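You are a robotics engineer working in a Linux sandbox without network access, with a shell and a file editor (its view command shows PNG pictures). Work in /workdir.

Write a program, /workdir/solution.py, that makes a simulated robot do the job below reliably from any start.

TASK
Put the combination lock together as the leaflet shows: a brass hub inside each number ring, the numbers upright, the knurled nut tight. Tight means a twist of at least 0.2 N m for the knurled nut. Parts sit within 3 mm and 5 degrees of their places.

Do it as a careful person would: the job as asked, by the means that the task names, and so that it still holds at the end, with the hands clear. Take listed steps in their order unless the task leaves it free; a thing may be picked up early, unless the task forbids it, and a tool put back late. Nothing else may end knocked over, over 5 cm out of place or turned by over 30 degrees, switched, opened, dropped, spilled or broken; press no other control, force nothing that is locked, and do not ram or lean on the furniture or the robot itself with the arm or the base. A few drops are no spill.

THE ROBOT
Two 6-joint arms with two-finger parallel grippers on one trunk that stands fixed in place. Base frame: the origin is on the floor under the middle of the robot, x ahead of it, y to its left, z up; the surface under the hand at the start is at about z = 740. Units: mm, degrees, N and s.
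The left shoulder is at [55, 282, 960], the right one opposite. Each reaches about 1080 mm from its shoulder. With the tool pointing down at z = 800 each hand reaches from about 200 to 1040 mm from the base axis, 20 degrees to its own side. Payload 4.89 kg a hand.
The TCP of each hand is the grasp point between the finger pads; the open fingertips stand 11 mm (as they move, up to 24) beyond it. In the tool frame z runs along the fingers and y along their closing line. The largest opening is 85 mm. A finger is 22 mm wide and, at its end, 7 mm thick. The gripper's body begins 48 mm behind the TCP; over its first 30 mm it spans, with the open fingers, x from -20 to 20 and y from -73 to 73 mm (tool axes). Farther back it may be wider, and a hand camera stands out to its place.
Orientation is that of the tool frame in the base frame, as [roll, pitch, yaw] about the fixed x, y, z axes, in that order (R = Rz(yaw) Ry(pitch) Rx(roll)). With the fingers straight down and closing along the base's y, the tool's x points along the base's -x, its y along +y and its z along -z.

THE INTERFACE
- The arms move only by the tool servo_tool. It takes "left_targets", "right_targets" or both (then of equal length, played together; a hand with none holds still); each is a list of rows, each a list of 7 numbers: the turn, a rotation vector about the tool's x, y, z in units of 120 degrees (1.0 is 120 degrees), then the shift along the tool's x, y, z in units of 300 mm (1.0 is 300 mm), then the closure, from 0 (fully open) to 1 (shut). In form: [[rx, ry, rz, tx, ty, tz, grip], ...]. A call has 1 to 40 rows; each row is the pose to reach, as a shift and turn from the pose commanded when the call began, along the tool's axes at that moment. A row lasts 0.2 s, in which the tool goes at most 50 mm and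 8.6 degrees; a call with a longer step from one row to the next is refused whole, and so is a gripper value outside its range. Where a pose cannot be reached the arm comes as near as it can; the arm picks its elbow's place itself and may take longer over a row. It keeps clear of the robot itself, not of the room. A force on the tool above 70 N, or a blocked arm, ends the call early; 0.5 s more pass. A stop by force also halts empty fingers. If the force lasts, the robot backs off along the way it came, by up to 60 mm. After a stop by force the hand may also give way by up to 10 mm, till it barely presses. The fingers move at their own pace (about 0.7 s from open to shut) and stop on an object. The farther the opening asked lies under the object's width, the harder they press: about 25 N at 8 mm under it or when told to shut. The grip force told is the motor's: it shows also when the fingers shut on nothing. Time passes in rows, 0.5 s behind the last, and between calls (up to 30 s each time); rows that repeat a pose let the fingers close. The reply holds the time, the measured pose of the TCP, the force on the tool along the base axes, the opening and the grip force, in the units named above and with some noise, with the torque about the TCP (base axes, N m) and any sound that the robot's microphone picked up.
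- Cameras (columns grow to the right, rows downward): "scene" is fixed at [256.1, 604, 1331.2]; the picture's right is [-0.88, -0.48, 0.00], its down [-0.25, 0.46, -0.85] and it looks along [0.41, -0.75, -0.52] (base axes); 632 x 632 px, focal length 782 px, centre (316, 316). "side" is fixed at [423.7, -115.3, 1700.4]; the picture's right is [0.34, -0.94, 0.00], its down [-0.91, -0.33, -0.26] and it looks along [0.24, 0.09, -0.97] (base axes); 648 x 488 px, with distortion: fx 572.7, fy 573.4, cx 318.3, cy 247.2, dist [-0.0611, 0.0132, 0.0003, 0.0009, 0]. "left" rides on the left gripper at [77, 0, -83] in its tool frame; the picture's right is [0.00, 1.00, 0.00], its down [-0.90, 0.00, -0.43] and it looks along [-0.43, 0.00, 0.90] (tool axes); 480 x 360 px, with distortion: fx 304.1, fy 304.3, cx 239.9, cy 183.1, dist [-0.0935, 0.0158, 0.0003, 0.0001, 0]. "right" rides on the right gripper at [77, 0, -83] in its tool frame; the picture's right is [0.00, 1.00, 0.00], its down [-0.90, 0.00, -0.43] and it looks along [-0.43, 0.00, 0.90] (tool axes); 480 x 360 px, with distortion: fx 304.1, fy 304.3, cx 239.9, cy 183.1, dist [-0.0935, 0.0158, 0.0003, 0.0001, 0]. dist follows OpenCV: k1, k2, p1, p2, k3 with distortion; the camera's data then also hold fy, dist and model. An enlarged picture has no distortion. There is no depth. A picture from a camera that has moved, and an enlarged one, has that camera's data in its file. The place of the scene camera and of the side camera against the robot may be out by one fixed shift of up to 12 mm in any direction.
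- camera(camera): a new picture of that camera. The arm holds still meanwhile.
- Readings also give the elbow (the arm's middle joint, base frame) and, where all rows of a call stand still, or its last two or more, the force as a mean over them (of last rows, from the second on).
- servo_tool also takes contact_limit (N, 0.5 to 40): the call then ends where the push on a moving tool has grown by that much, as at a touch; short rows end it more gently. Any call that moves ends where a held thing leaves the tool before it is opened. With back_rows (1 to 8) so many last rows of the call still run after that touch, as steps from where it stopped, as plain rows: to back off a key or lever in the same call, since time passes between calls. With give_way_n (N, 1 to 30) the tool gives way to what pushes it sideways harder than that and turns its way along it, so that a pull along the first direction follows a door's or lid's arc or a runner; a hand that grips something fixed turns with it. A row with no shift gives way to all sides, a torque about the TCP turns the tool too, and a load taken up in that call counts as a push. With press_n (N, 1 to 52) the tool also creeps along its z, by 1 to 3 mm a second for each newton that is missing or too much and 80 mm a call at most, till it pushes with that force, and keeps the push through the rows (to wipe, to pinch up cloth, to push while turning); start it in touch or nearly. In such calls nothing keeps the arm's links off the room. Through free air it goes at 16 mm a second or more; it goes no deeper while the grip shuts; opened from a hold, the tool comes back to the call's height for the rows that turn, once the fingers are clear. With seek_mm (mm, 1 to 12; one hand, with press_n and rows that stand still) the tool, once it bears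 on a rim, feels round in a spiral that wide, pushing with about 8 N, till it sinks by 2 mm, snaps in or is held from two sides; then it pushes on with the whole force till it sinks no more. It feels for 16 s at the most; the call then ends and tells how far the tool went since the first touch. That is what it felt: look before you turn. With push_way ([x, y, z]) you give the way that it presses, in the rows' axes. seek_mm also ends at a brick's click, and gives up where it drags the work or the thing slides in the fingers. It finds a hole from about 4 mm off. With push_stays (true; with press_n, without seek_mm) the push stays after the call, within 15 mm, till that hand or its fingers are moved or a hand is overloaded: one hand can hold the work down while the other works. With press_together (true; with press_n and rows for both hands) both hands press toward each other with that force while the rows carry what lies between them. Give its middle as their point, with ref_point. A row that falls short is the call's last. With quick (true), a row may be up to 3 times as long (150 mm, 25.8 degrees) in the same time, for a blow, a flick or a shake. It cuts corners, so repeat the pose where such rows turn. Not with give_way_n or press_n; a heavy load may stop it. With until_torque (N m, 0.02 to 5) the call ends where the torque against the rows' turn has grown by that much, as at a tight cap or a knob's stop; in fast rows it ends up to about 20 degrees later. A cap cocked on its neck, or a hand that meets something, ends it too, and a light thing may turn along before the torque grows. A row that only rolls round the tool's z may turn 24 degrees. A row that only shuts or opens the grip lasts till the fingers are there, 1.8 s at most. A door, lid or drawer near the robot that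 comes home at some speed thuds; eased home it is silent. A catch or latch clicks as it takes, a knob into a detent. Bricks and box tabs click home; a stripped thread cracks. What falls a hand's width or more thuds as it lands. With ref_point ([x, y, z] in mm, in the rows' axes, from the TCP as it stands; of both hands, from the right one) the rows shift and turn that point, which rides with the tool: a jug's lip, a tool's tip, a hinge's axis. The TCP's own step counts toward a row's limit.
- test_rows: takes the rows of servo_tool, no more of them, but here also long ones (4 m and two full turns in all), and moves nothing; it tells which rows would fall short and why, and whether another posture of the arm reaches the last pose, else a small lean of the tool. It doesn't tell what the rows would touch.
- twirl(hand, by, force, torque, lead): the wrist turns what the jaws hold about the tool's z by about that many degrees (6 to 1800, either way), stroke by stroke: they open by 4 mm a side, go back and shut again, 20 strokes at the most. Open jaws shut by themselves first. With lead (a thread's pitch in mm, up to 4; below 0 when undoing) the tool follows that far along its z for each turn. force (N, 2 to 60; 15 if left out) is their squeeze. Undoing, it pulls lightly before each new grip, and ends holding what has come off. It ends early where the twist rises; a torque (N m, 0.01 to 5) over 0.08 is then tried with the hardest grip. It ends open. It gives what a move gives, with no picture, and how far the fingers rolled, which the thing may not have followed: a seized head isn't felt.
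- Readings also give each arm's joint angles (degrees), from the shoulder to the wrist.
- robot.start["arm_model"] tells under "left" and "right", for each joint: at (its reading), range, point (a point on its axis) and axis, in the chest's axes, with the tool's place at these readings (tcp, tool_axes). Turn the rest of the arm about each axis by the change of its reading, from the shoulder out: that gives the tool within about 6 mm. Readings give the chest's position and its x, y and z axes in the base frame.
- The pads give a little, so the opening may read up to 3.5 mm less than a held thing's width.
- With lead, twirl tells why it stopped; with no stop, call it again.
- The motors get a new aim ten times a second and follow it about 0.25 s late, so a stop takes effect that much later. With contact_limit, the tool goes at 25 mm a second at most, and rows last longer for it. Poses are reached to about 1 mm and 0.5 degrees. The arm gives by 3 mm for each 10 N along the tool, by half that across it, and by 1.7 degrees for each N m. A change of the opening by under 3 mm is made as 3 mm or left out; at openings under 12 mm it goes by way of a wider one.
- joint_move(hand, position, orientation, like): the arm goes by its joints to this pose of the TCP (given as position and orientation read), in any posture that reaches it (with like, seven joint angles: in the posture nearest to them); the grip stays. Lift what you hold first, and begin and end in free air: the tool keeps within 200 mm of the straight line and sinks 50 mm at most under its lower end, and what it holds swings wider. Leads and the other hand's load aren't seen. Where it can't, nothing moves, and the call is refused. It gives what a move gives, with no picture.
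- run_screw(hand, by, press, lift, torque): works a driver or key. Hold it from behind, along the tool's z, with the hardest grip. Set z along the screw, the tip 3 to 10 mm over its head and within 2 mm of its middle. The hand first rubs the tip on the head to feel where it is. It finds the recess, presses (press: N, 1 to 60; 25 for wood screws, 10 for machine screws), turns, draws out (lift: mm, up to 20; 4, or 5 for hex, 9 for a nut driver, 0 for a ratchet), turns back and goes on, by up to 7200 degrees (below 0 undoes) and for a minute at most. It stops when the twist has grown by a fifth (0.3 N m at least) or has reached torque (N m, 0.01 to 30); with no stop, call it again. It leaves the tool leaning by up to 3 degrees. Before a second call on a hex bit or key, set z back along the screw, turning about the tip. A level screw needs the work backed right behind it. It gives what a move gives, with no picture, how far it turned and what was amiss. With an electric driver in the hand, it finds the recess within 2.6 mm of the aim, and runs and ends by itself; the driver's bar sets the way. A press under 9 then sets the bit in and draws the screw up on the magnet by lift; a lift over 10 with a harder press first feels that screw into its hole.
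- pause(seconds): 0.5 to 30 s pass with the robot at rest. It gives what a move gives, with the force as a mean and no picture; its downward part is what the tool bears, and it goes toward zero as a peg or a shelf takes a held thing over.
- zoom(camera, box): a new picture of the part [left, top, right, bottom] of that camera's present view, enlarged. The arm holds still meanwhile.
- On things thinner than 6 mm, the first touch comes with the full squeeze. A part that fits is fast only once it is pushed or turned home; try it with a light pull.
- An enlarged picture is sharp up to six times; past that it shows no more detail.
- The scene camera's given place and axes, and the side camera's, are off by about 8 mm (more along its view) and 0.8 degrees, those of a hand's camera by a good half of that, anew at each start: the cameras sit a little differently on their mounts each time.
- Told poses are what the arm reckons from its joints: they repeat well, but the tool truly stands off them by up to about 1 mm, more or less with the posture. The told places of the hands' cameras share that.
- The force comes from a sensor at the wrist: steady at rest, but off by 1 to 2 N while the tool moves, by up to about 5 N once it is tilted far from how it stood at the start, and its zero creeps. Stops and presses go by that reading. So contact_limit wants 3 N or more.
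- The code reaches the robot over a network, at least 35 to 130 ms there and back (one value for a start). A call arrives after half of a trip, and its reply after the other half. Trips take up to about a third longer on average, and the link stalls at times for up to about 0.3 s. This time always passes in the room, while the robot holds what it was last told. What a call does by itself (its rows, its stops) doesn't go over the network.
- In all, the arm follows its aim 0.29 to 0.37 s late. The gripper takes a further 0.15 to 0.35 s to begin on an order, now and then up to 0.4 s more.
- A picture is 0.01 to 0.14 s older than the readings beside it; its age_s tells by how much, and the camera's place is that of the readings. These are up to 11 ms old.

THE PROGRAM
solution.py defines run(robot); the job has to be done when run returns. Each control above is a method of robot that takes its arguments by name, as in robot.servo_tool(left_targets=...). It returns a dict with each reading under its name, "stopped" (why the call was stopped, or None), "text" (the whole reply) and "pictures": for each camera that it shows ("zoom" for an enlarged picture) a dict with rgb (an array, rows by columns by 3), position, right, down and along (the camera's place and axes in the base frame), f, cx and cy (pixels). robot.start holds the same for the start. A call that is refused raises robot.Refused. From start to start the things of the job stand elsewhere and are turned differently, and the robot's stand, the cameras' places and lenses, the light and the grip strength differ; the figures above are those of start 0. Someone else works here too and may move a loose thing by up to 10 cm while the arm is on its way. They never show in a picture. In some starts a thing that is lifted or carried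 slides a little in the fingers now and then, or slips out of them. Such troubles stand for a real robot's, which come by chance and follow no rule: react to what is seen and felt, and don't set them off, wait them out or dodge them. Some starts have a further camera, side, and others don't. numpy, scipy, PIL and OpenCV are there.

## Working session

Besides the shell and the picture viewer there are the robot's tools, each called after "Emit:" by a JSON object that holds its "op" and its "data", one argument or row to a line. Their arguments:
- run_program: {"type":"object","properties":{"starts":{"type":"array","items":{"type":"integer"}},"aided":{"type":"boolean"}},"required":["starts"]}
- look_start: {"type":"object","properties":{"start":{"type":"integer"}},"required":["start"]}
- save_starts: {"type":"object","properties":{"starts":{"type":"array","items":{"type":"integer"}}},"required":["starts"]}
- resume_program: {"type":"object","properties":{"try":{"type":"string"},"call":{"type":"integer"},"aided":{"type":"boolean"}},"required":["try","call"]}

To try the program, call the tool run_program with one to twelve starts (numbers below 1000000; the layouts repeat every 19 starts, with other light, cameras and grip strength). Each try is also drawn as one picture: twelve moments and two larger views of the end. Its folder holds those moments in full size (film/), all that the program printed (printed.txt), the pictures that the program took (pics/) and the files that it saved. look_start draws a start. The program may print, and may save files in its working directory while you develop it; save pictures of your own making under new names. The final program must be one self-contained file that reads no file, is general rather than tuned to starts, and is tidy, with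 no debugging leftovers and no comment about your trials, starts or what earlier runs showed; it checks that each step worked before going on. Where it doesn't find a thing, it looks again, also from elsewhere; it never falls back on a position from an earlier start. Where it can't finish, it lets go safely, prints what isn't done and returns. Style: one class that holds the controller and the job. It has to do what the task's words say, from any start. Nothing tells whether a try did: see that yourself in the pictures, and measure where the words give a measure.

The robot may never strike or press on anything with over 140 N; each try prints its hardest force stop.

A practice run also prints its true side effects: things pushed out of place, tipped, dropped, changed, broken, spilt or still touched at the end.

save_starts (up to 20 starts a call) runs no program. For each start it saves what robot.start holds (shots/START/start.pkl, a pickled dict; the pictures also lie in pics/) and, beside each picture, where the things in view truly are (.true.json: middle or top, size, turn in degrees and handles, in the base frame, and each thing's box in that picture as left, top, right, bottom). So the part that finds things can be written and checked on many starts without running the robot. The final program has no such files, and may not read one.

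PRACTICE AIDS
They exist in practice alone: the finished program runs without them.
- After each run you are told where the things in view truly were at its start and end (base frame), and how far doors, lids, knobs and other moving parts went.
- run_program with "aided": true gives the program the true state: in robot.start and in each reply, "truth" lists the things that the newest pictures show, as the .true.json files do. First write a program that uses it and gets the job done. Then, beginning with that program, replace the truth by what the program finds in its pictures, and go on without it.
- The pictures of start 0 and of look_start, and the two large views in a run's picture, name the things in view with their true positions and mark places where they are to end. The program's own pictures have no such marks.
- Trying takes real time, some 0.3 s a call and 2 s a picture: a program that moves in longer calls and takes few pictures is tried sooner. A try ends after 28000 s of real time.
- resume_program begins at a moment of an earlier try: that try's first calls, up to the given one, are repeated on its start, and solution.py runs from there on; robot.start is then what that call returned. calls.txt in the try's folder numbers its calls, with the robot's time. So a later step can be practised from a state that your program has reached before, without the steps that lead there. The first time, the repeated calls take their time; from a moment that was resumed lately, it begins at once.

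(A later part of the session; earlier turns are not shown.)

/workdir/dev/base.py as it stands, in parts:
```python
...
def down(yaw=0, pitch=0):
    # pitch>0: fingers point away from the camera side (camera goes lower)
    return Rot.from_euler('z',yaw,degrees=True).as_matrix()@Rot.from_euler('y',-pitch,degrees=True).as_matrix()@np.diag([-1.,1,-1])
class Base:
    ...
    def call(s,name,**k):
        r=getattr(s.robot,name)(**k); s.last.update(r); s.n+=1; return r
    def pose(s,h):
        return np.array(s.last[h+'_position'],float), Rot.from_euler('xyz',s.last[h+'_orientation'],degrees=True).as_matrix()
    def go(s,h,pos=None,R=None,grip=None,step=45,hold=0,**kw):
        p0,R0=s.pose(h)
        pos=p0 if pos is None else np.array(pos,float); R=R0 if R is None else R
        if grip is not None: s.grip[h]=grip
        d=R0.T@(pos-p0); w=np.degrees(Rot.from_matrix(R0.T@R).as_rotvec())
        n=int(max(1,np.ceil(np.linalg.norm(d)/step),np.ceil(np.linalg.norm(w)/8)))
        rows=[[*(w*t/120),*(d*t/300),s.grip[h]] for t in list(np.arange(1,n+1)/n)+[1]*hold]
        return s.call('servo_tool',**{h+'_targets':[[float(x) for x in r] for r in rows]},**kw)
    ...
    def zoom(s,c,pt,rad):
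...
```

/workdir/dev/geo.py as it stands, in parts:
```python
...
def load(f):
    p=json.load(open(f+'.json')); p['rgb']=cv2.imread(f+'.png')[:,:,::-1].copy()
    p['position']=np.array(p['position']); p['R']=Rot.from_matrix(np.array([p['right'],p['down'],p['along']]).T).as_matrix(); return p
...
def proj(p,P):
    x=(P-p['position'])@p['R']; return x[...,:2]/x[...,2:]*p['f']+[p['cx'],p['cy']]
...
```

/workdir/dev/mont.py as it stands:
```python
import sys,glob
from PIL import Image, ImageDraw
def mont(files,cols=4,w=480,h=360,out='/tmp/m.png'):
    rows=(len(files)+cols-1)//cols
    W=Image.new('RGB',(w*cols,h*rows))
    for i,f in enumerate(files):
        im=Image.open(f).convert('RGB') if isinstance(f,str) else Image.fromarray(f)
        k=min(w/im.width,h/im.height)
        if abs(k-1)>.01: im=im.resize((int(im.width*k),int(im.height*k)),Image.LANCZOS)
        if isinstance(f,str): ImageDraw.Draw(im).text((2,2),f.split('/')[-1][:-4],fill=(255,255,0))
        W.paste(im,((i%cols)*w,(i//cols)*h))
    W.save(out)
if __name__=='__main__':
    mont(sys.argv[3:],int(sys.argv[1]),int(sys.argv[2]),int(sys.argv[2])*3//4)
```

View /tmp/m.png

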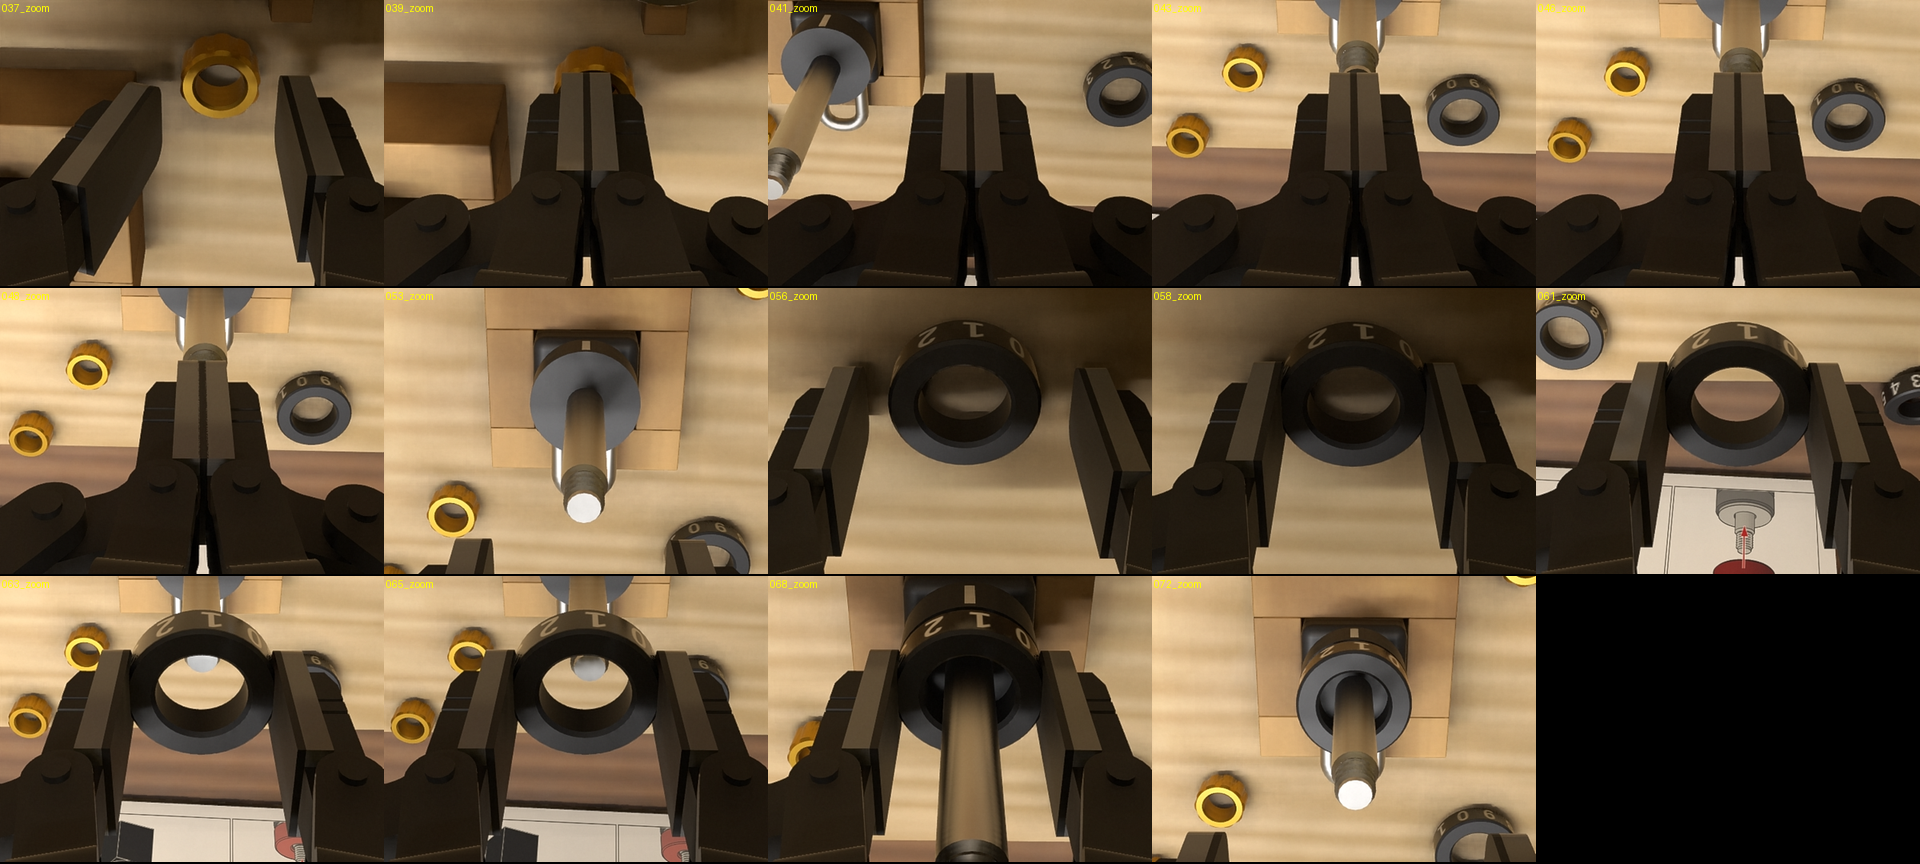

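```bash
cd /workdir && cat > dev/g4.py <<'E'
from geo import *
import glob
fs=sorted(glob.glob('runs/004_start2/pics/*zoom.png'))[:3]
poses=[([559.8,120.3,929.5],[-129.7,-0.1,138.5],0),([560.2,120.0,929.9],[-180,-49.7,-131.8],1),([559.9,120,930.7],[180,-50,-131.8],1)]
ims=[];k=2.6
for f,(P,o,ax) in zip(fs,poses):
    p=load(f[:-4]); R=Rot.from_euler('xyz',o,degrees=True).as_matrix()
    A,Z=np.meshgrid(np.arange(-120,120,1/k),np.arange(-220,50,1/k))
    uv=proj(p,np.array(P)+A[...,None]*R[:,ax]+Z[...,None]*R[:,2]).astype('f4')
    im=cv2.remap(p['rgb'],uv[...,0],uv[...,1],cv2.INTER_CUBIC); im=(255*(im/255)**.55).astype('u1')
    for a in range(-120,120,20):
        for z in range(-220,50,20): cv2.circle(im,(int((a+120)*k),int((z+220)*k)),1,(0,255,0),-1)
        cv2.putText(im,str(a),(int((a+120)*k)-8,12),0,.4,(0,0,255))
    for z in range(-220,50,20): cv2.putText(im,str(z),(0,int((z+220)*k)+4),0,.4,(0,0,255))
    ims.append(im)
cv2.imwrite('/tmp/m.png',np.hstack(ims)[...,::-1])
E
python3 dev/g4.py
```

```text
(no output)
```

View /tmp/m.png

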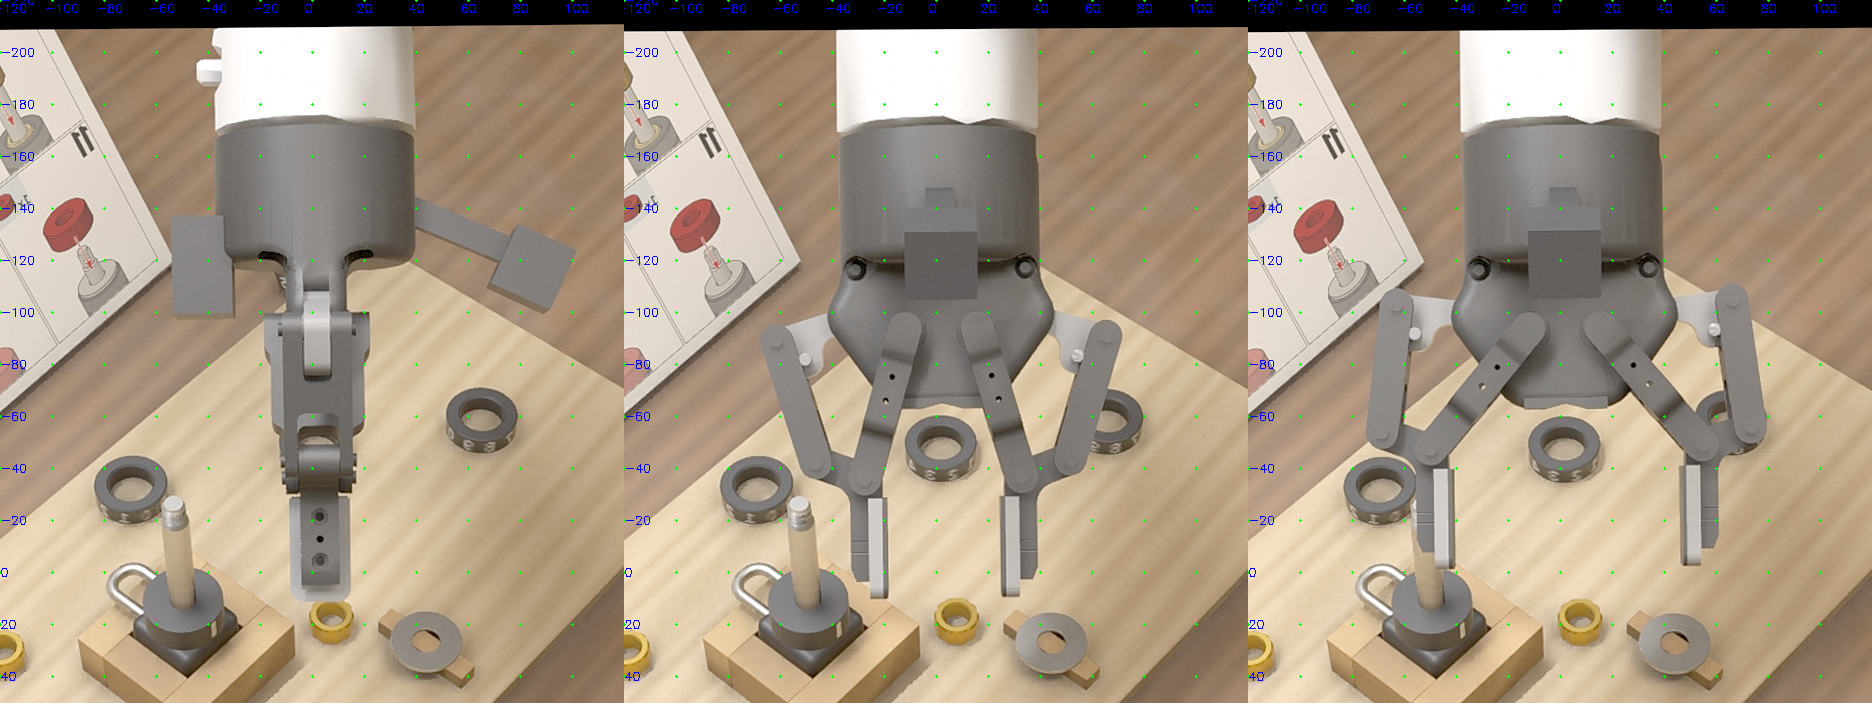

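```bash
cd /workdir && cat dev/base.py > solution.py; cat >> solution.py <<'E'
def run(robot):
    b=Base(robot); h='left'
    out=open('log.txt','w')
    b.go('right',[500,-400,1100])
    b.go(h,[600,200,950],down(),hold=2)
    c=np.zeros(3); p0,R0=b.pose(h)
    def mv(d,n=1,hold=0,**k):
        nonlocal c
        d=np.array(d,float); c=c+d
        b.call('servo_tool',left_targets=[[0,0,0,*[float(v) for v in d*[-1,1,-1]*t/300],0] for t in list(np.arange(1,n+1)/n)+[1]*hold],**k)
        print(d,n,hold,b.pose(h)[0]-p0-c,b.last['left_orientation'],file=out)
    for d in[(0,0,0),(0,0,0),(20,0,0),(0,0,0),(-20,0,0),(0,0,0),(0,20,0),(0,-20,0),(0,0,-20),(0,0,0),(0,0,-20),(0,0,20),(0,0,20),(.3,0,0),(.3,0,0),(.3,0,0),(-.3,0,0),(-.3,0,0),(-.3,0,0),(0,1,0),(0,-1,0),(0,0,-5),(0,0,-5),(0,0,-5)]: mv(d)
    for i in range(3): mv((0,0,-10),4,0,contact_limit=8)
    mv((0,0,45),2,2)
    meta=[]
    for nm,pt,rad in [('tip',[650,130,840],42),('hub',[613,188,754],18),('ring',[688,263,754],24),('washer',[570,205,759],22),('collar',[454,90,746],24),('nut',[458,253,747],20)]:
        for yaw,pitch,dist,ox,oy in[(0,0,170,0,8),(-70,0,170,18,0),(70,0,170,-18,0),(-30,30,200,0,-15),(30,-15,200,0,-10),(0,0,320,25,-10)]:
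            if nm=='tip': dist+=30
            if nm=='hub': dist+=10; yaw=min(yaw,0)-20 if yaw!=70 else -100
            R=down(yaw,pitch); Rc=R@np.array([[0,1,0],[-.9026,0,-.4305],[-.4305,0,.9026]]).T
            d=Rc@[np.tan(np.radians(ox)),np.tan(np.radians(oy)),1]; p=pt-d/np.linalg.norm(d)*dist-R@[77,0,-83]
            if nm in('hub','ring','washer') and p[2]<900:
                p=p-d/d[2]*(p[2]-(900 if np.hypot(p[0]-650,p[1]-130)<115 else p[2]))
            q=b.pose(h)[0]
            if q[2]<925: b.go(h,[q[0],q[1],930])
            b.go(h,[p[0],p[1],max(930,p[2])],R); b.go(h,p,R,hold=1); b.zoom(h,pt,rad); meta.append(nm)
            print(nm,p,b.pose(h)[0],b.last['stopped'],file=out)
    out.close()
E
```

```text
(no output)
```

Emit:
{"op": "run_program", "data": {
  "starts": [2]
}}

```text
start 2: the program ran to its end; ended at 214 s after 164 calls; force stops 0; side effects: none; picture: runs/005_start2/film.png
truly, at the start (base frame, mm): brass hub middle [758.0, 42.0, 754.0], turned -80.0 degrees; number ring middle [636.0, 331.0, 754.0], turned -178.0 degrees; brass hub middle [613.0, 188.0, 754.0], turned 33.0 degrees; number ring middle [778.0, 359.0, 752.0], turned -20.0 degrees; brass hub middle [624.0, -17.0, 754.0], turned 64.0 degrees; number ring middle [688.0, 263.0, 754.0], turned 30.0 degrees; brass hub middle [716.0, 75.0, 754.0], turned -54.0 degrees; number ring middle [739.0, 184.0, 754.0], turned 94.0 degrees; thrust washer middle [570.0, 205.0, 759.0], turned -90.0 degrees; end collar middle [454.0, 90.0, 746.0], turned 16.0 degrees; knurled nut middle [458.0, 253.0, 747.0], turned -168.0 degrees; yellow t-shirt middle [723.0, -321.0, 772.0], its own corners (two of the hem, then the upper outer ends) [[644.0, -325.0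, 741.0], [716.0, -317.0, 741.0], [772.0, -419.0, 741.0], [668.0, -244.0, 741.0]], the middle of its top edge [807.0, -343.0, 745.0], 20% lying open; lock barrel middle [665.0, 130.0, 808.0], turned -90.0 degrees; lock board middle [650.0, 130.0, 757.0], turned -90.0 degrees; lock leaflet middle [924.0, 105.0, 873.0], turned -93.0 degrees
truly, at the end (base frame, mm): brass hub middle [758.0, 42.0, 754.0], turned -80.0 degrees; number ring middle [636.0, 331.0, 754.0], turned -178.0 degrees; brass hub middle [613.0, 188.0, 754.0], turned 33.0 degrees; number ring middle [778.0, 359.0, 752.0], turned -20.0 degrees; brass hub middle [624.0, -17.0, 754.0], turned 64.0 degrees; number ring middle [731.0, 345.0, 754.0], turned 32.0 degrees; brass hub middle [716.0, 75.0, 754.0], turned -54.0 degrees; number ring middle [739.0, 184.0, 754.0], turned 94.0 degrees; thrust washer middle [570.0, 205.0, 759.0], turned -90.0 degrees; end collar middle [454.0, 90.0, 746.0], turned 16.0 degrees; knurled nut middle [458.0, 253.0, 747.0], turned -168.0 degrees; lock barrel middle [665.0, 130.0, 808.0], turned -90.0 degrees; lock board middle [650.0, 130.0, 757.0], turned -90.0 degrees; yellow t-shirt middle [723.0, -321.0, 772.0], its own corners (two of the hem, then the upper outer ends) [[644.0, -325.0, 741.0], [716.0, -317.0, 741.0], [772.0, -419.0, 741.0], [668.0, -244.0, 741.0]], the middle of its top edge [807.0, -343.0, 745.0], 20% lying open; new gear middle [590.0, -600.0, 767.0], turned -90.0 degrees
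```

```bash
cd /workdir && ls runs/005_start2; head -28 runs/005_start2/log.txt; python3 dev/mont.py 6 300 $(ls runs/005_start2/pics/*zoom.png)
```

```text
calls.txt
film
film.png
log.txt
pics
printed.txt
solution.py
[0. 0. 0.] 1 0 [0.1 0.2 0.1] [180.0, 0.0, -180.0]
[0. 0. 0.] 1 0 [0.1 0.2 0.1] [180.0, 0.0, -180.0]
[20.  0.  0.] 1 0 [0.1 0.3 0.7] [180.0, -0.1, -180.0]
[0. 0. 0.] 1 0 [0.2 0.4 0.8] [180.0, 0.0, -180.0]
[-20.   0.   0.] 1 0 [0.2 0.5 0.8] [180.0, 0.0, -180.0]
[0. 0. 0.] 1 0 [0.3 0.5 0.7] [180.0, 0.0, -180.0]
[ 0. 20.  0.] 1 0 [0.1 0.2 0.4] [-179.9, 0.0, -180.0]
[  0. -20.   0.] 1 0 [-0.3  0.4  0.9] [179.9, 0.0, -180.0]
[  0.   0. -20.] 1 0 [-0.4  0.3  1.2] [180.0, 0.0, -180.0]
[0. 0. 0.] 1 0 [-0.3  0.5  0.3] [180.0, 0.0, -180.0]
[  0.   0. -20.] 1 0 [-0.2  0.2  0.5] [180.0, -0.1, -180.0]
[ 0.  0. 20.] 1 0 [0.2 1.  0.5] [180.0, 0.0, -180.0]
[ 0.  0. 20.] 1 0 [-0.3  0.4  0.3] [180.0, 0.0, -180.0]
[0.3 0.  0. ] 1 0 [0.3 1.  0.4] [180.0, 0.0, -180.0]
[0.3 0.  0. ] 1 0 [-0.1  1.   0.5] [180.0, 0.0, -180.0]
[0.3 0.  0. ] 1 0 [0.3 0.2 0.5] [180.0, 0.0, -180.0]
[-0.3  0.   0. ] 1 0 [0.6 0.2 0.6] [180.0, 0.0, -180.0]
[-0.3  0.   0. ] 1 0 [0.2 0.9 0.6] [180.0, 0.0, -180.0]
[-0.3  0.   0. ] 1 0 [0.6 0.7 0.4] [180.0, 0.0, -180.0]
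[0. 1. 0.] 1 0 [0.2 0.2 0.4] [180.0, 0.0, -180.0]
[ 0. -1.  0.] 1 0 [0.7 0.8 0.4] [180.0, 0.0, -180.0]
[ 0.  0. -5.] 1 0 [0.9 0.6 0.4] [180.0, 0.0, -180.0]
[ 0.  0. -5.] 1 0 [ 0.1 -0.4  0.6] [180.0, 0.0, -180.0]
[ 0.  0. -5.] 1 0 [0.2 0.3 0.9] [180.0, 0.0, -180.0]
[  0.   0. -10.] 4 0 [0.4 0.3 0.6] [180.0, 0.0, -180.0]
[  0.   0. -10.] 4 0 [0.8 0.4 0.6] [180.0, 0.0, -180.0]
[  0.   0. -10.] 4 0 [0.5 0.3 0.5] [180.0, 0.0, -180.0]
[ 0.  0. 45.] 2 2 [0.3 0.3 0.8] [180.0, 0.0, -180.0]
```

View /tmp/m.png

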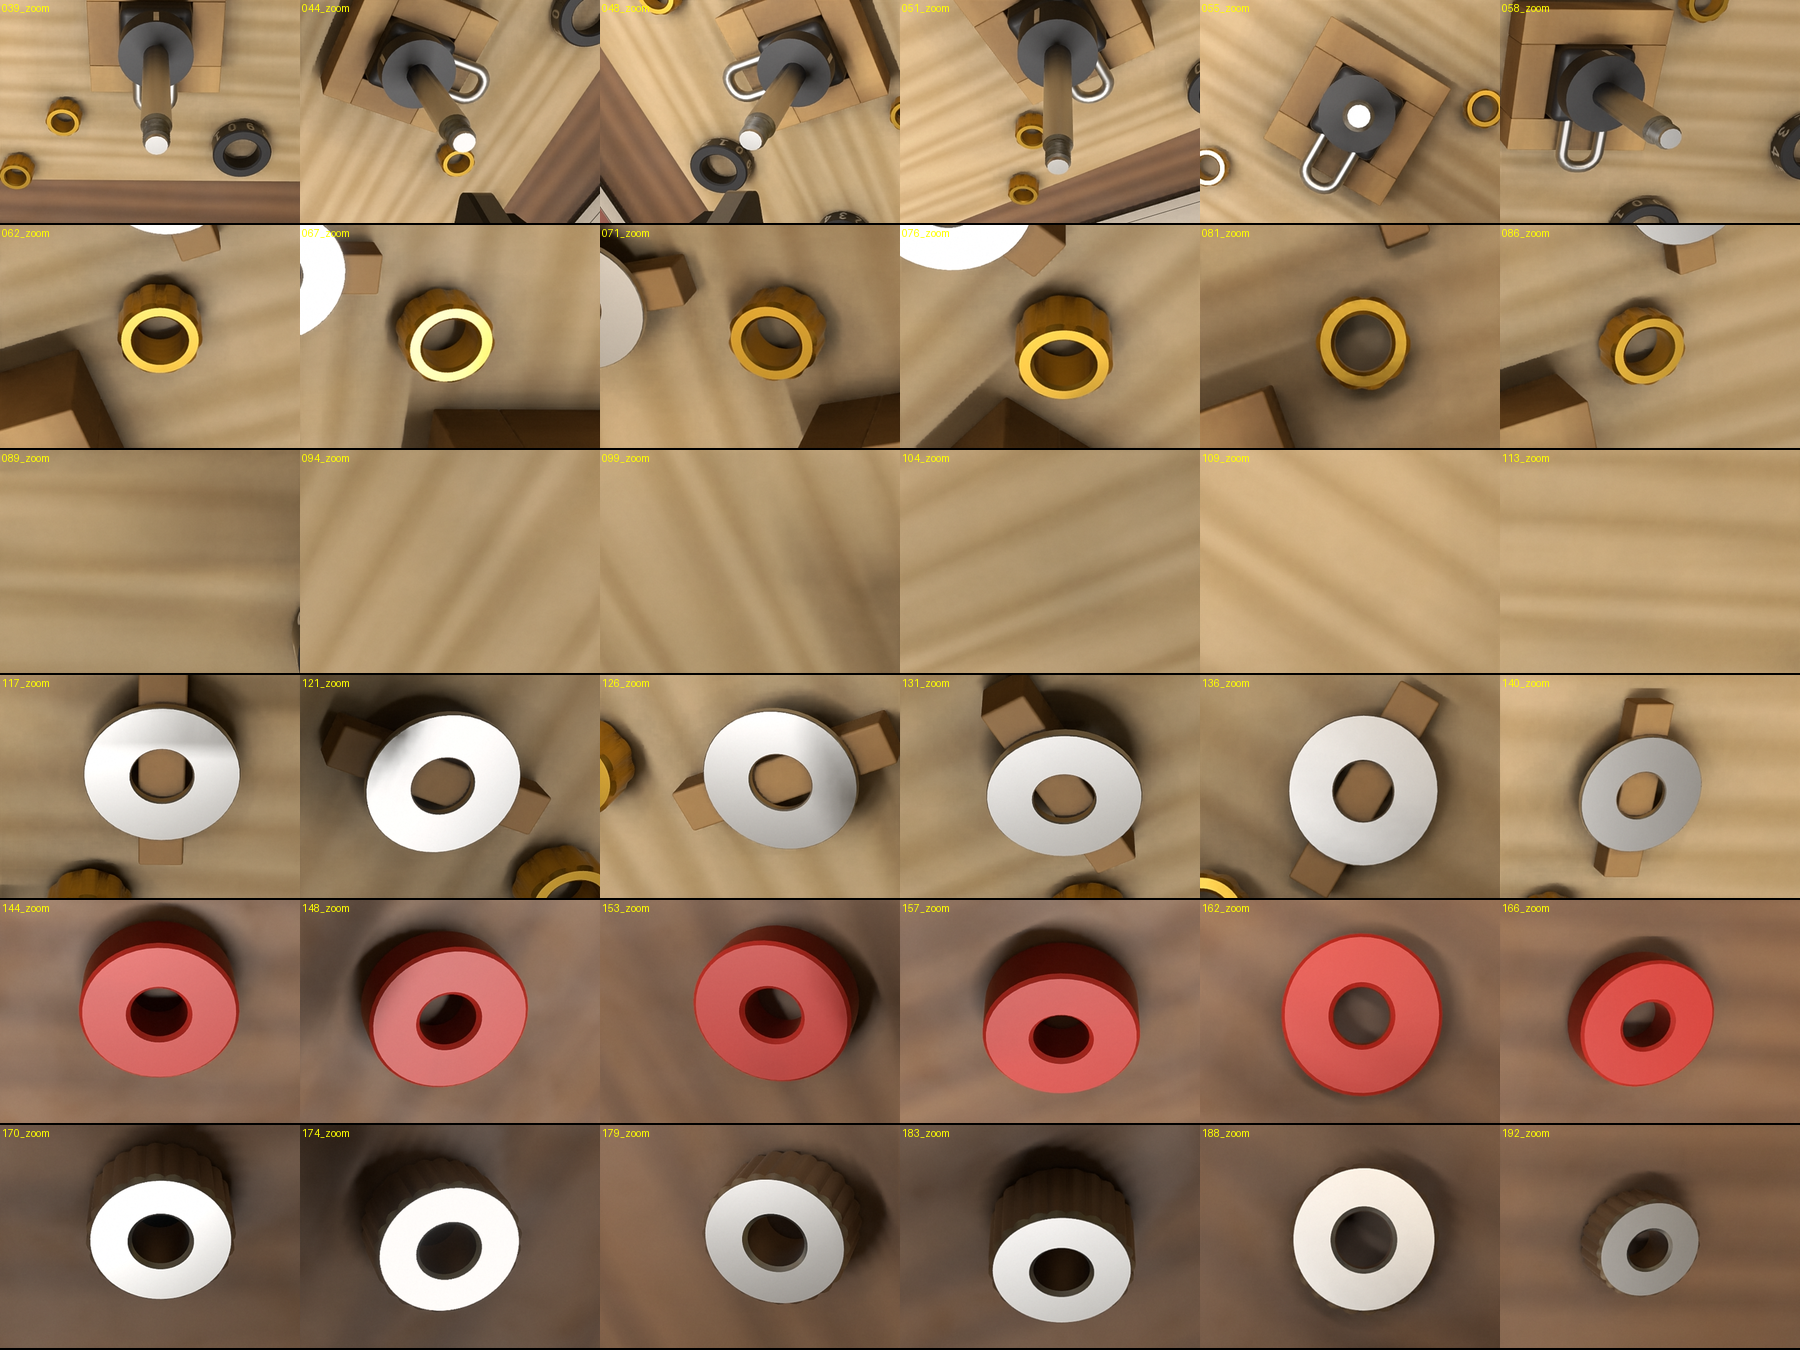

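```bash
cd /workdir && cat > dev/vis.py <<'E'
import json,numpy as np,cv2,functools
from scipy.spatial import cKDTree
from scipy.spatial.transform import Rotation as Rot
np.set_printoptions(precision=2,suppress=True,linewidth=150)
UP=np.array([0,0,1.])
def unit(v): return v/np.linalg.norm(v,axis=-1,keepdims=True)
def frame(n):
    a=unit(np.cross([0,1,0.] if abs(n[1])<.9 else [1,0,0.],n)); return np.array([a,np.cross(n,a),n]).T
def load(f,mount=np.zeros(6)):
    p=json.load(open(f+'.json')); rgb=cv2.imread(f+'.png')[:,:,::-1].copy()
    R=Rot.from_matrix(np.array([p['right'],p['down'],p['along']]).T).as_matrix()
    return dict(rgb=rgb,eye=np.array(p['position'])+R@mount[:3],R=R@Rot.from_rotvec(mount[3:]).as_matrix(),f=p['f'],c=np.array([p['cx'],p['cy']]))
def project(p,P):
    x=(P-p['eye'])@p['R']; return x[...,:2]/x[...,2:]*p['f']+p['c']
def annulus(R,fo,fi,b,h):
    z=h/2; return ((fi,z),(fo,z),(R,z-R+fo),(R,R-fo-z),(fo,-z),(fi,-z),(b,fi-b-z),(b,z-fi+b))
@functools.lru_cache(200)
def solid(profile):
    m=np.zeros((2600,460),'u1'); cv2.fillPoly(m,[np.round((np.array(profile)+[0,110])*20).astype('i4')],1)
    return cv2.erode(m,np.ones((3,3),'u1'))>0
def outline(profile,eye,n):
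    t=np.linspace(0,2*np.pi,n,endpoint=False); e=np.c_[np.cos(t),np.sin(t),0*t]
    P=[];T=[];W=[];I=[]
    for i,((r,z),(r2,z2)) in enumerate(zip(profile,profile[1:]+profile[:1])):
        if r>0: P.append(r*e+z*UP); T.append(np.cross(UP,e)*r*2*np.pi/n); I+=[i]*n
        d=np.hypot(*eye[:2])
        if r==r2 and z-z2>3 and 0<r<d:
            k=int((z-z2)*n/60)
            for s in(-1,1):
                a=np.arctan2(eye[1],eye[0])+s*np.arccos(r/d)
                P.append(np.c_[np.full((k,2),[r*np.cos(a),r*np.sin(a)]),np.linspace(z,z2,k)]); T.append(np.tile(UP*(z-z2)/k,(k,1))); I+=[100+i]*k
    P=np.vstack(P);T=np.vstack(T)
    Q=P[:,None]+unit(eye-P)[:,None]*np.geomspace(.4,70,26)[:,None]
    m=solid(profile); hid=m[np.clip(((Q[...,2]+110)*20+.5).astype(int),0,2599),np.minimum((np.hypot(Q[...,0],Q[...,1])*20+.5).astype(int),459)].any(1)
    return P[~hid],T[~hid],np.array(I)[~hid]
def gradient(rgb,sigma):
    g=cv2.GaussianBlur(np.sqrt(rgb.astype('f4')+6),(0,0),sigma)
    gx=cv2.Sobel(g,-1,1,0)/8; gy=cv2.Sobel(g,-1,0,1)/8
    k=(gx*gx+gy*gy).argmax(2)[...,None]
    return np.take_along_axis(gx,k,2)[...,0],np.take_along_axis(gy,k,2)[...,0]
def edgels(p):
    if 'edgels' not in p:
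        gx,gy=gradient(p['rgb'],1.0)
        e=cv2.Canny((gx*1000).astype('i2'),(gy*1000).astype('i2'),70,140,L2gradient=True); y,x=np.nonzero(e)
        n=unit(np.c_[gx[y,x],gy[y,x]]); uv=np.c_[x,y].astype('f4'); m=np.hypot(gx,gy)
        a,b,c=[cv2.remap(m,(uv+s*n).astype('f4')[None],None,cv2.INTER_LINEAR)[0] for s in(-1,0,1)]
        uv=uv+n*np.clip((a-c)/(2*np.minimum(a+c-2*b,-1e-6)),-.7,.7)[:,None]
        p['edgels']=uv,n,b
    return p['edgels']
def dbl(n): return np.stack([n[...,0]**2-n[...,1]**2,2*n[...,0]*n[...,1]],-1)
def curve(p,profile,c,ax,n):
    F=frame(ax); P,T,I=outline(profile,(p['eye']-c)@F,n); P=c+P@F.T; uv=project(p,P); t=project(p,P+T@F.T)-uv
    L=np.linalg.norm(t,axis=1)+1e-9
    return P,uv,np.c_[t[:,1],-t[:,0]]/L[:,None],L,I
def match(p,profile,c,ax,gate):
    P,uv,nm,L,I=curve(p,profile,c,ax,300); e,en,st=edgels(p)
    near=np.nonzero(((e>uv.min(0)-gate)&(e<uv.max(0)+gate)).all(1))[0]
    d,j=cKDTree(np.c_[uv,dbl(nm)*gate*1.5]).query(np.c_[e[near],dbl(en[near])*gate*1.5],distance_upper_bound=gate+2.5)
    k=near[np.isfinite(d)]; j=j[np.isfinite(d)]
    r=((e[k]-uv[j])*nm[j]).sum(1); ok=(abs((en[k]*nm[j]).sum(1))>.94)&(abs(r)<gate)
    return P[j][ok],nm[j][ok],e[k][ok],r[ok],I[j][ok],L.sum(),st[k][ok]
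def refine(p,profile,c,ax,tilt_sd=.3):
    c=np.array(c,float); ax0=ax; s=p['f']/np.linalg.norm(c-p['eye'])
    for g in(1,.8,.6,.45,.35,.25,.2,.15,.12,.12):
        gate=max(g*s,1.4); P,nm,e,r,I,L,st=match(p,profile,c,ax,gate)
        if len(r)<20: return c,ax,0
        F=frame(ax); uv=project(p,P)
        moves=[np.eye(3)[i] for i in range(3)]+[np.cross(F[:,i],P-c) for i in range(2)]
        J=np.stack([((project(p,P+1e-3*m)-uv)*nm).sum(1)*1e3 for m in moves],1)
        w=(1-(r/gate)**2)**2*np.minimum(st/.4,1)/(20*gate); H=J.T@(J*w[:,None])+np.diag([.01]*3+[tilt_sd**-2]*2); b=J.T@(w*r); b[3:]+=np.cross(ax,ax0)@F[:,:2]/tilt_sd**2
        x=np.linalg.solve(H,b); c=c+x[:3]; ax=unit(ax+np.cross(F[:,:2]@x[3:],ax))
    return c,ax,(1-(r/gate)**2).sum()/L
def search(p,profile,c,axes,reach,depths=(0,),keep=3):
    dist=np.linalg.norm(c-p['eye']); k=min(1,2.6*dist/p['f']); q=dict(p,f=p['f']*k,c=(p['c']+.5)*k-.5)
    gx,gy=gradient(cv2.resize(p['rgb'],None,fx=k,fy=k,interpolation=cv2.INTER_AREA),.7); m=gx*gx+gy*gy
    G=cv2.GaussianBlur(np.dstack([gx*gx-gy*gy,2*gx*gy])/(m+.04)[...,None],(0,0),.7).astype('f4')
    mid=np.round(project(q,c)).astype(int); rp=int(reach*q['f']/dist); out=[]
    G=cv2.copyMakeBorder(G,400,400,400,400,cv2.BORDER_CONSTANT)
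    for ax in axes:
        for dd in depths:
            c1=c+unit(c-p['eye'])*dd; P,uv,nm,L,I=curve(q,profile,c1,ax,120)
            ij=np.round(uv).astype(int); lo=ij.min(0); ij-=lo; w,h=ij.max(0)+1
            T=np.zeros((h,w,2),'f4'); np.add.at(T,(ij[:,1],ij[:,0]),dbl(nm)*L[:,None]/L.sum())
            x,y=lo-rp+400; S=cv2.matchTemplate(G[y:y+h+2*rp,x:x+w+2*rp],T,cv2.TM_CCORR)
            _,v,_,at=cv2.minMaxLoc(S); z=(c1-p['eye'])@p['R'][:,2]
            out.append((v,c1+p['R'][:,:2]@(np.array(at)-rp)*z/q['f'],ax))
    out.sort(key=lambda o:-o[0]); return out[:keep]
def locate(p,profile,c,axes,reach,depths=(0,),keep=3,tilt_sd=.3):
    return max(((*refine(p,profile,c1,ax,tilt_sd),v) for v,c1,ax in search(p,profile,np.array(c,float),axes,reach,depths,keep)),key=lambda o:o[2])
def draw(p,profile,c,ax,txt=''):
    im=p['rgb'].copy()
    for u in curve(p,profile,c,ax,70)[1]: cv2.circle(im,(int(u[0]+.5),int(u[1]+.5)),1,(0,255,0),-1)
    cv2.putText(im,txt,(3,16),0,.55,(0,255,255),2); return im
def spindle(pil=3.8,sp=5.75,sh=17.2,d=66,cone=11.2):
    return ((0,0),(pil,0),(pil,-1.5),(4.8,-2.2),(4.8,-10),(sp,-cone),(sp,-d),(sh,-d),(sh,-84),(0,-84))
SH={'hub':(10.2,9.1,7.04,6.2,11),'ring':(17.2,16.55,11.65,10.8,11),'washer':(15.85,15.66,6.74,6.55,1.8),'collar':(17.2,16.52,7.32,6.3,12),'nut':(13.2,12.46,6.03,5.25,14)}
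E
cat > dev/g5.py <<'E'
from vis import *
import glob,time
from mont import mont
from scipy.optimize import least_squares
m0=np.r_[-3.46,-2.67,-3.65,np.radians([-.58,.41,-.86])]
f5=sorted(glob.glob('runs/005_start2/pics/*zoom.png')); f3=sorted(glob.glob('runs/003_start2/pics/*zoom.png')); f4=sorted(glob.glob('runs/004_start2/pics/*zoom.png'))
O={'tip':([650.7,129.8,867],f5[:6]+f3[1:12:2]),'hub':([613.5,189,754],f5[6:12]+f3[12:14]),'ring':([688.7,263.8,754],f3[14:16]+[f4[11]]),'washer':([570.5,205.8,758.5],f5[18:24]+f3[16:18]),'collar':([454.8,90.5,745.5],f5[24:30]+f3[18:20]),'nut':([458,253.7,747],f5[30:36]+f3[20:22])}
par={k:np.array(v,float) for k,v in SH.items()}; par['tip']=np.array([3.8,5.75,17.2,66,11.2])
prof=lambda k,v:(spindle if k=='tip' else annulus)(*[float(x) for x in v])
obs=[];ims=[]
for k,(c,fs) in O.items():
    for f in fs:
        p=load(f[:-4],m0); t=time.time(); c1,ax,sc,v=locate(p,prof(k,par[k]),c,[UP],6,(-4,0,4))
        print(k,f[-12:-9],c1-c,np.degrees(ax[:2]),round(sc,2),round(v,2),round(time.time()-t,2)); obs.append([k,p,c1,ax]); ims.append(draw(p,prof(k,par[k]),c1,ax))
mont([ims[i] for i in(0,3,4,10,12,15,20,21,22,23,31,39)],4)
import pickle; pickle.dump((O,obs,par),open('/tmp/obs.pkl','wb'))
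E
python3 dev/g5.py
```

```text
tip 039 [-3.66  0.38  0.11] [-0.83 -0.41] 0.75 0.59 0.2
tip 044 [-3.33  1.8  -0.01] [-0.64  0.49] 0.81 0.67 0.21
tip 048 [-3.28 -0.38 -0.62] [ 0.03 -0.88] 0.79 0.63 0.2
tip 051 [-0.72  0.58  1.51] [-0.78  0.45] 0.78 0.59 0.2
tip 055 [-0.39  0.1   2.7 ] [-0.19 -0.8 ] 0.79 0.71 0.13
tip 058 [-2.7  -5.15  6.36] [-0.63 -0.6 ] 0.79 0.65 0.19
tip 006 [-0.41 -0.18  1.47] [-0.7  -0.52] 0.59 0.59 0.17
tip 009 [-0.35 -0.5   1.53] [ 0.   -0.88] 0.62 0.65 0.17
tip 013 [-0.43  0.5   1.77] [-0.57  0.39] 0.59 0.68 0.17
tip 016 [-0.63 -0.1   0.75] [-0.84 -0.03] 0.73 0.69 0.18
tip 020 [ 0.37 -0.14 -0.06] [-0.85  0.29] 0.72 0.63 0.2
tip 023 [ 0.03 -0.09  2.27] [-0.46 -0.64] 0.66 0.68 0.15
hub 062 [-0.68  1.02  0.23] [-0.67 -0.24] 0.59 0.81 0.15
hub 067 [-0.57  0.17  0.15] [-0.39  0.52] 0.63 0.8 0.15
hub 071 [ 3.03 -2.79 -1.47] [0.07 0.76] 0.66 0.77 0.16
hub 076 [ 2.52 -3.16 -1.37] [-1.23  1.04] 0.6 0.79 0.17
hub 081 [ 0.66 -0.75  0.93] [-1.22 -1.51] 0.58 0.89 0.15
hub 086 [-1.21 -3.15  1.35] [-0.81 -0.17] 0.71 0.8 0.14
hub 028 [ 0.63 -0.53 -1.52] [-0.49  0.28] 0.6 0.81 0.16
hub 033 [ 1.47 -2.53 -2.4 ] [-0.47  1.12] 0.59 0.81 0.15
ring 038 [-0.13  0.38  0.31] [-0.48  0.33] 0.51 0.82 0.2
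ring 043 [-0.55  1.16  0.4 ] [0.26 0.22] 0.46 0.85 0.19
ring 058 [-0.98 -0.11 -3.66] [-1.3  -0.49] 0.61 0.55 0.16
washer 117 [-2.09 -0.82 -0.47] [-0.42 -0.32] 0.5 0.95 0.14
washer 121 [-2.25  0.16 -0.33] [-0.59  0.31] 0.5 0.95 0.14
washer 126 [-1.92 -0.81 -1.45] [ 0.14 -0.61] 0.51 0.9 0.14
washer 131 [ 0.46 -1.26  1.05] [-0.48  0.32] 0.48 0.83 0.14
washer 136 [ 0.15 -0.23  2.74] [-0.87 -0.71] 0.5 0.95 0.14
washer 140 [-1.62 -5.16  5.33] [-0.43 -0.11] 0.51 0.91 0.14
washer 047 [-0.35  0.59  0.93] [-0.47  0.13] 0.51 0.97 0.15
washer 052 [-0.08  0.37 -0.09] [-0.3   0.54] 0.46 0.9 0.14
collar 144 [-2.04 -0.6  -1.2 ] [-1.18 -0.43] 0.77 0.88 0.17
collar 148 [-2.58  0.1  -0.74] [-0.95  0.65] 0.74 0.91 0.16
collar 153 [-2.11 -0.94 -1.56] [-0.24 -1.1 ] 0.76 0.83 0.16
collar 157 [ 0.22 -1.26  0.82] [-0.52  0.36] 0.67 0.92 0.15
collar 162 [-0.1  -0.91  1.13] [ 0.24 -1.3 ] 0.79 0.9 0.16
collar 166 [-1.64 -4.98  4.85] [-0.86 -1.1 ] 0.84 0.89 0.15
collar 057 [-0.27  0.39  0.58] [-0.79  0.76] 0.81 0.89 0.18
collar 062 [-0.2   0.51 -0.06] [-0.32  0.55] 0.68 0.91 0.16
nut 170 [-2.05 -1.1  -1.24] [-0.5   0.42] 0.52 0.83 0.15
nut 174 [-2.33 -0.01 -0.6 ] [-0.41  0.27] 0.46 0.81 0.15
nut 179 [-2.06 -1.58 -1.71] [-0.24 -0.97] 0.54 0.7 0.15
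nut 183 [ 0.04 -1.19  1.09] [-0.04  0.36] 0.53 0.86 0.15
nut 188 [ 0.24 -1.45  1.37] [ 0.26 -0.68] 0.55 0.87 0.14
nut 192 [-2.31 -6.16  5.9 ] [-0.5  -0.24] 0.61 0.76 0.14
nut 066 [-0.19  0.4   0.68] [-0.81  0.59] 0.49 0.78 0.15
nut 071 [-0.22  0.35 -0.1 ] [-0.13  0.49] 0.54 0.82 0.15
```

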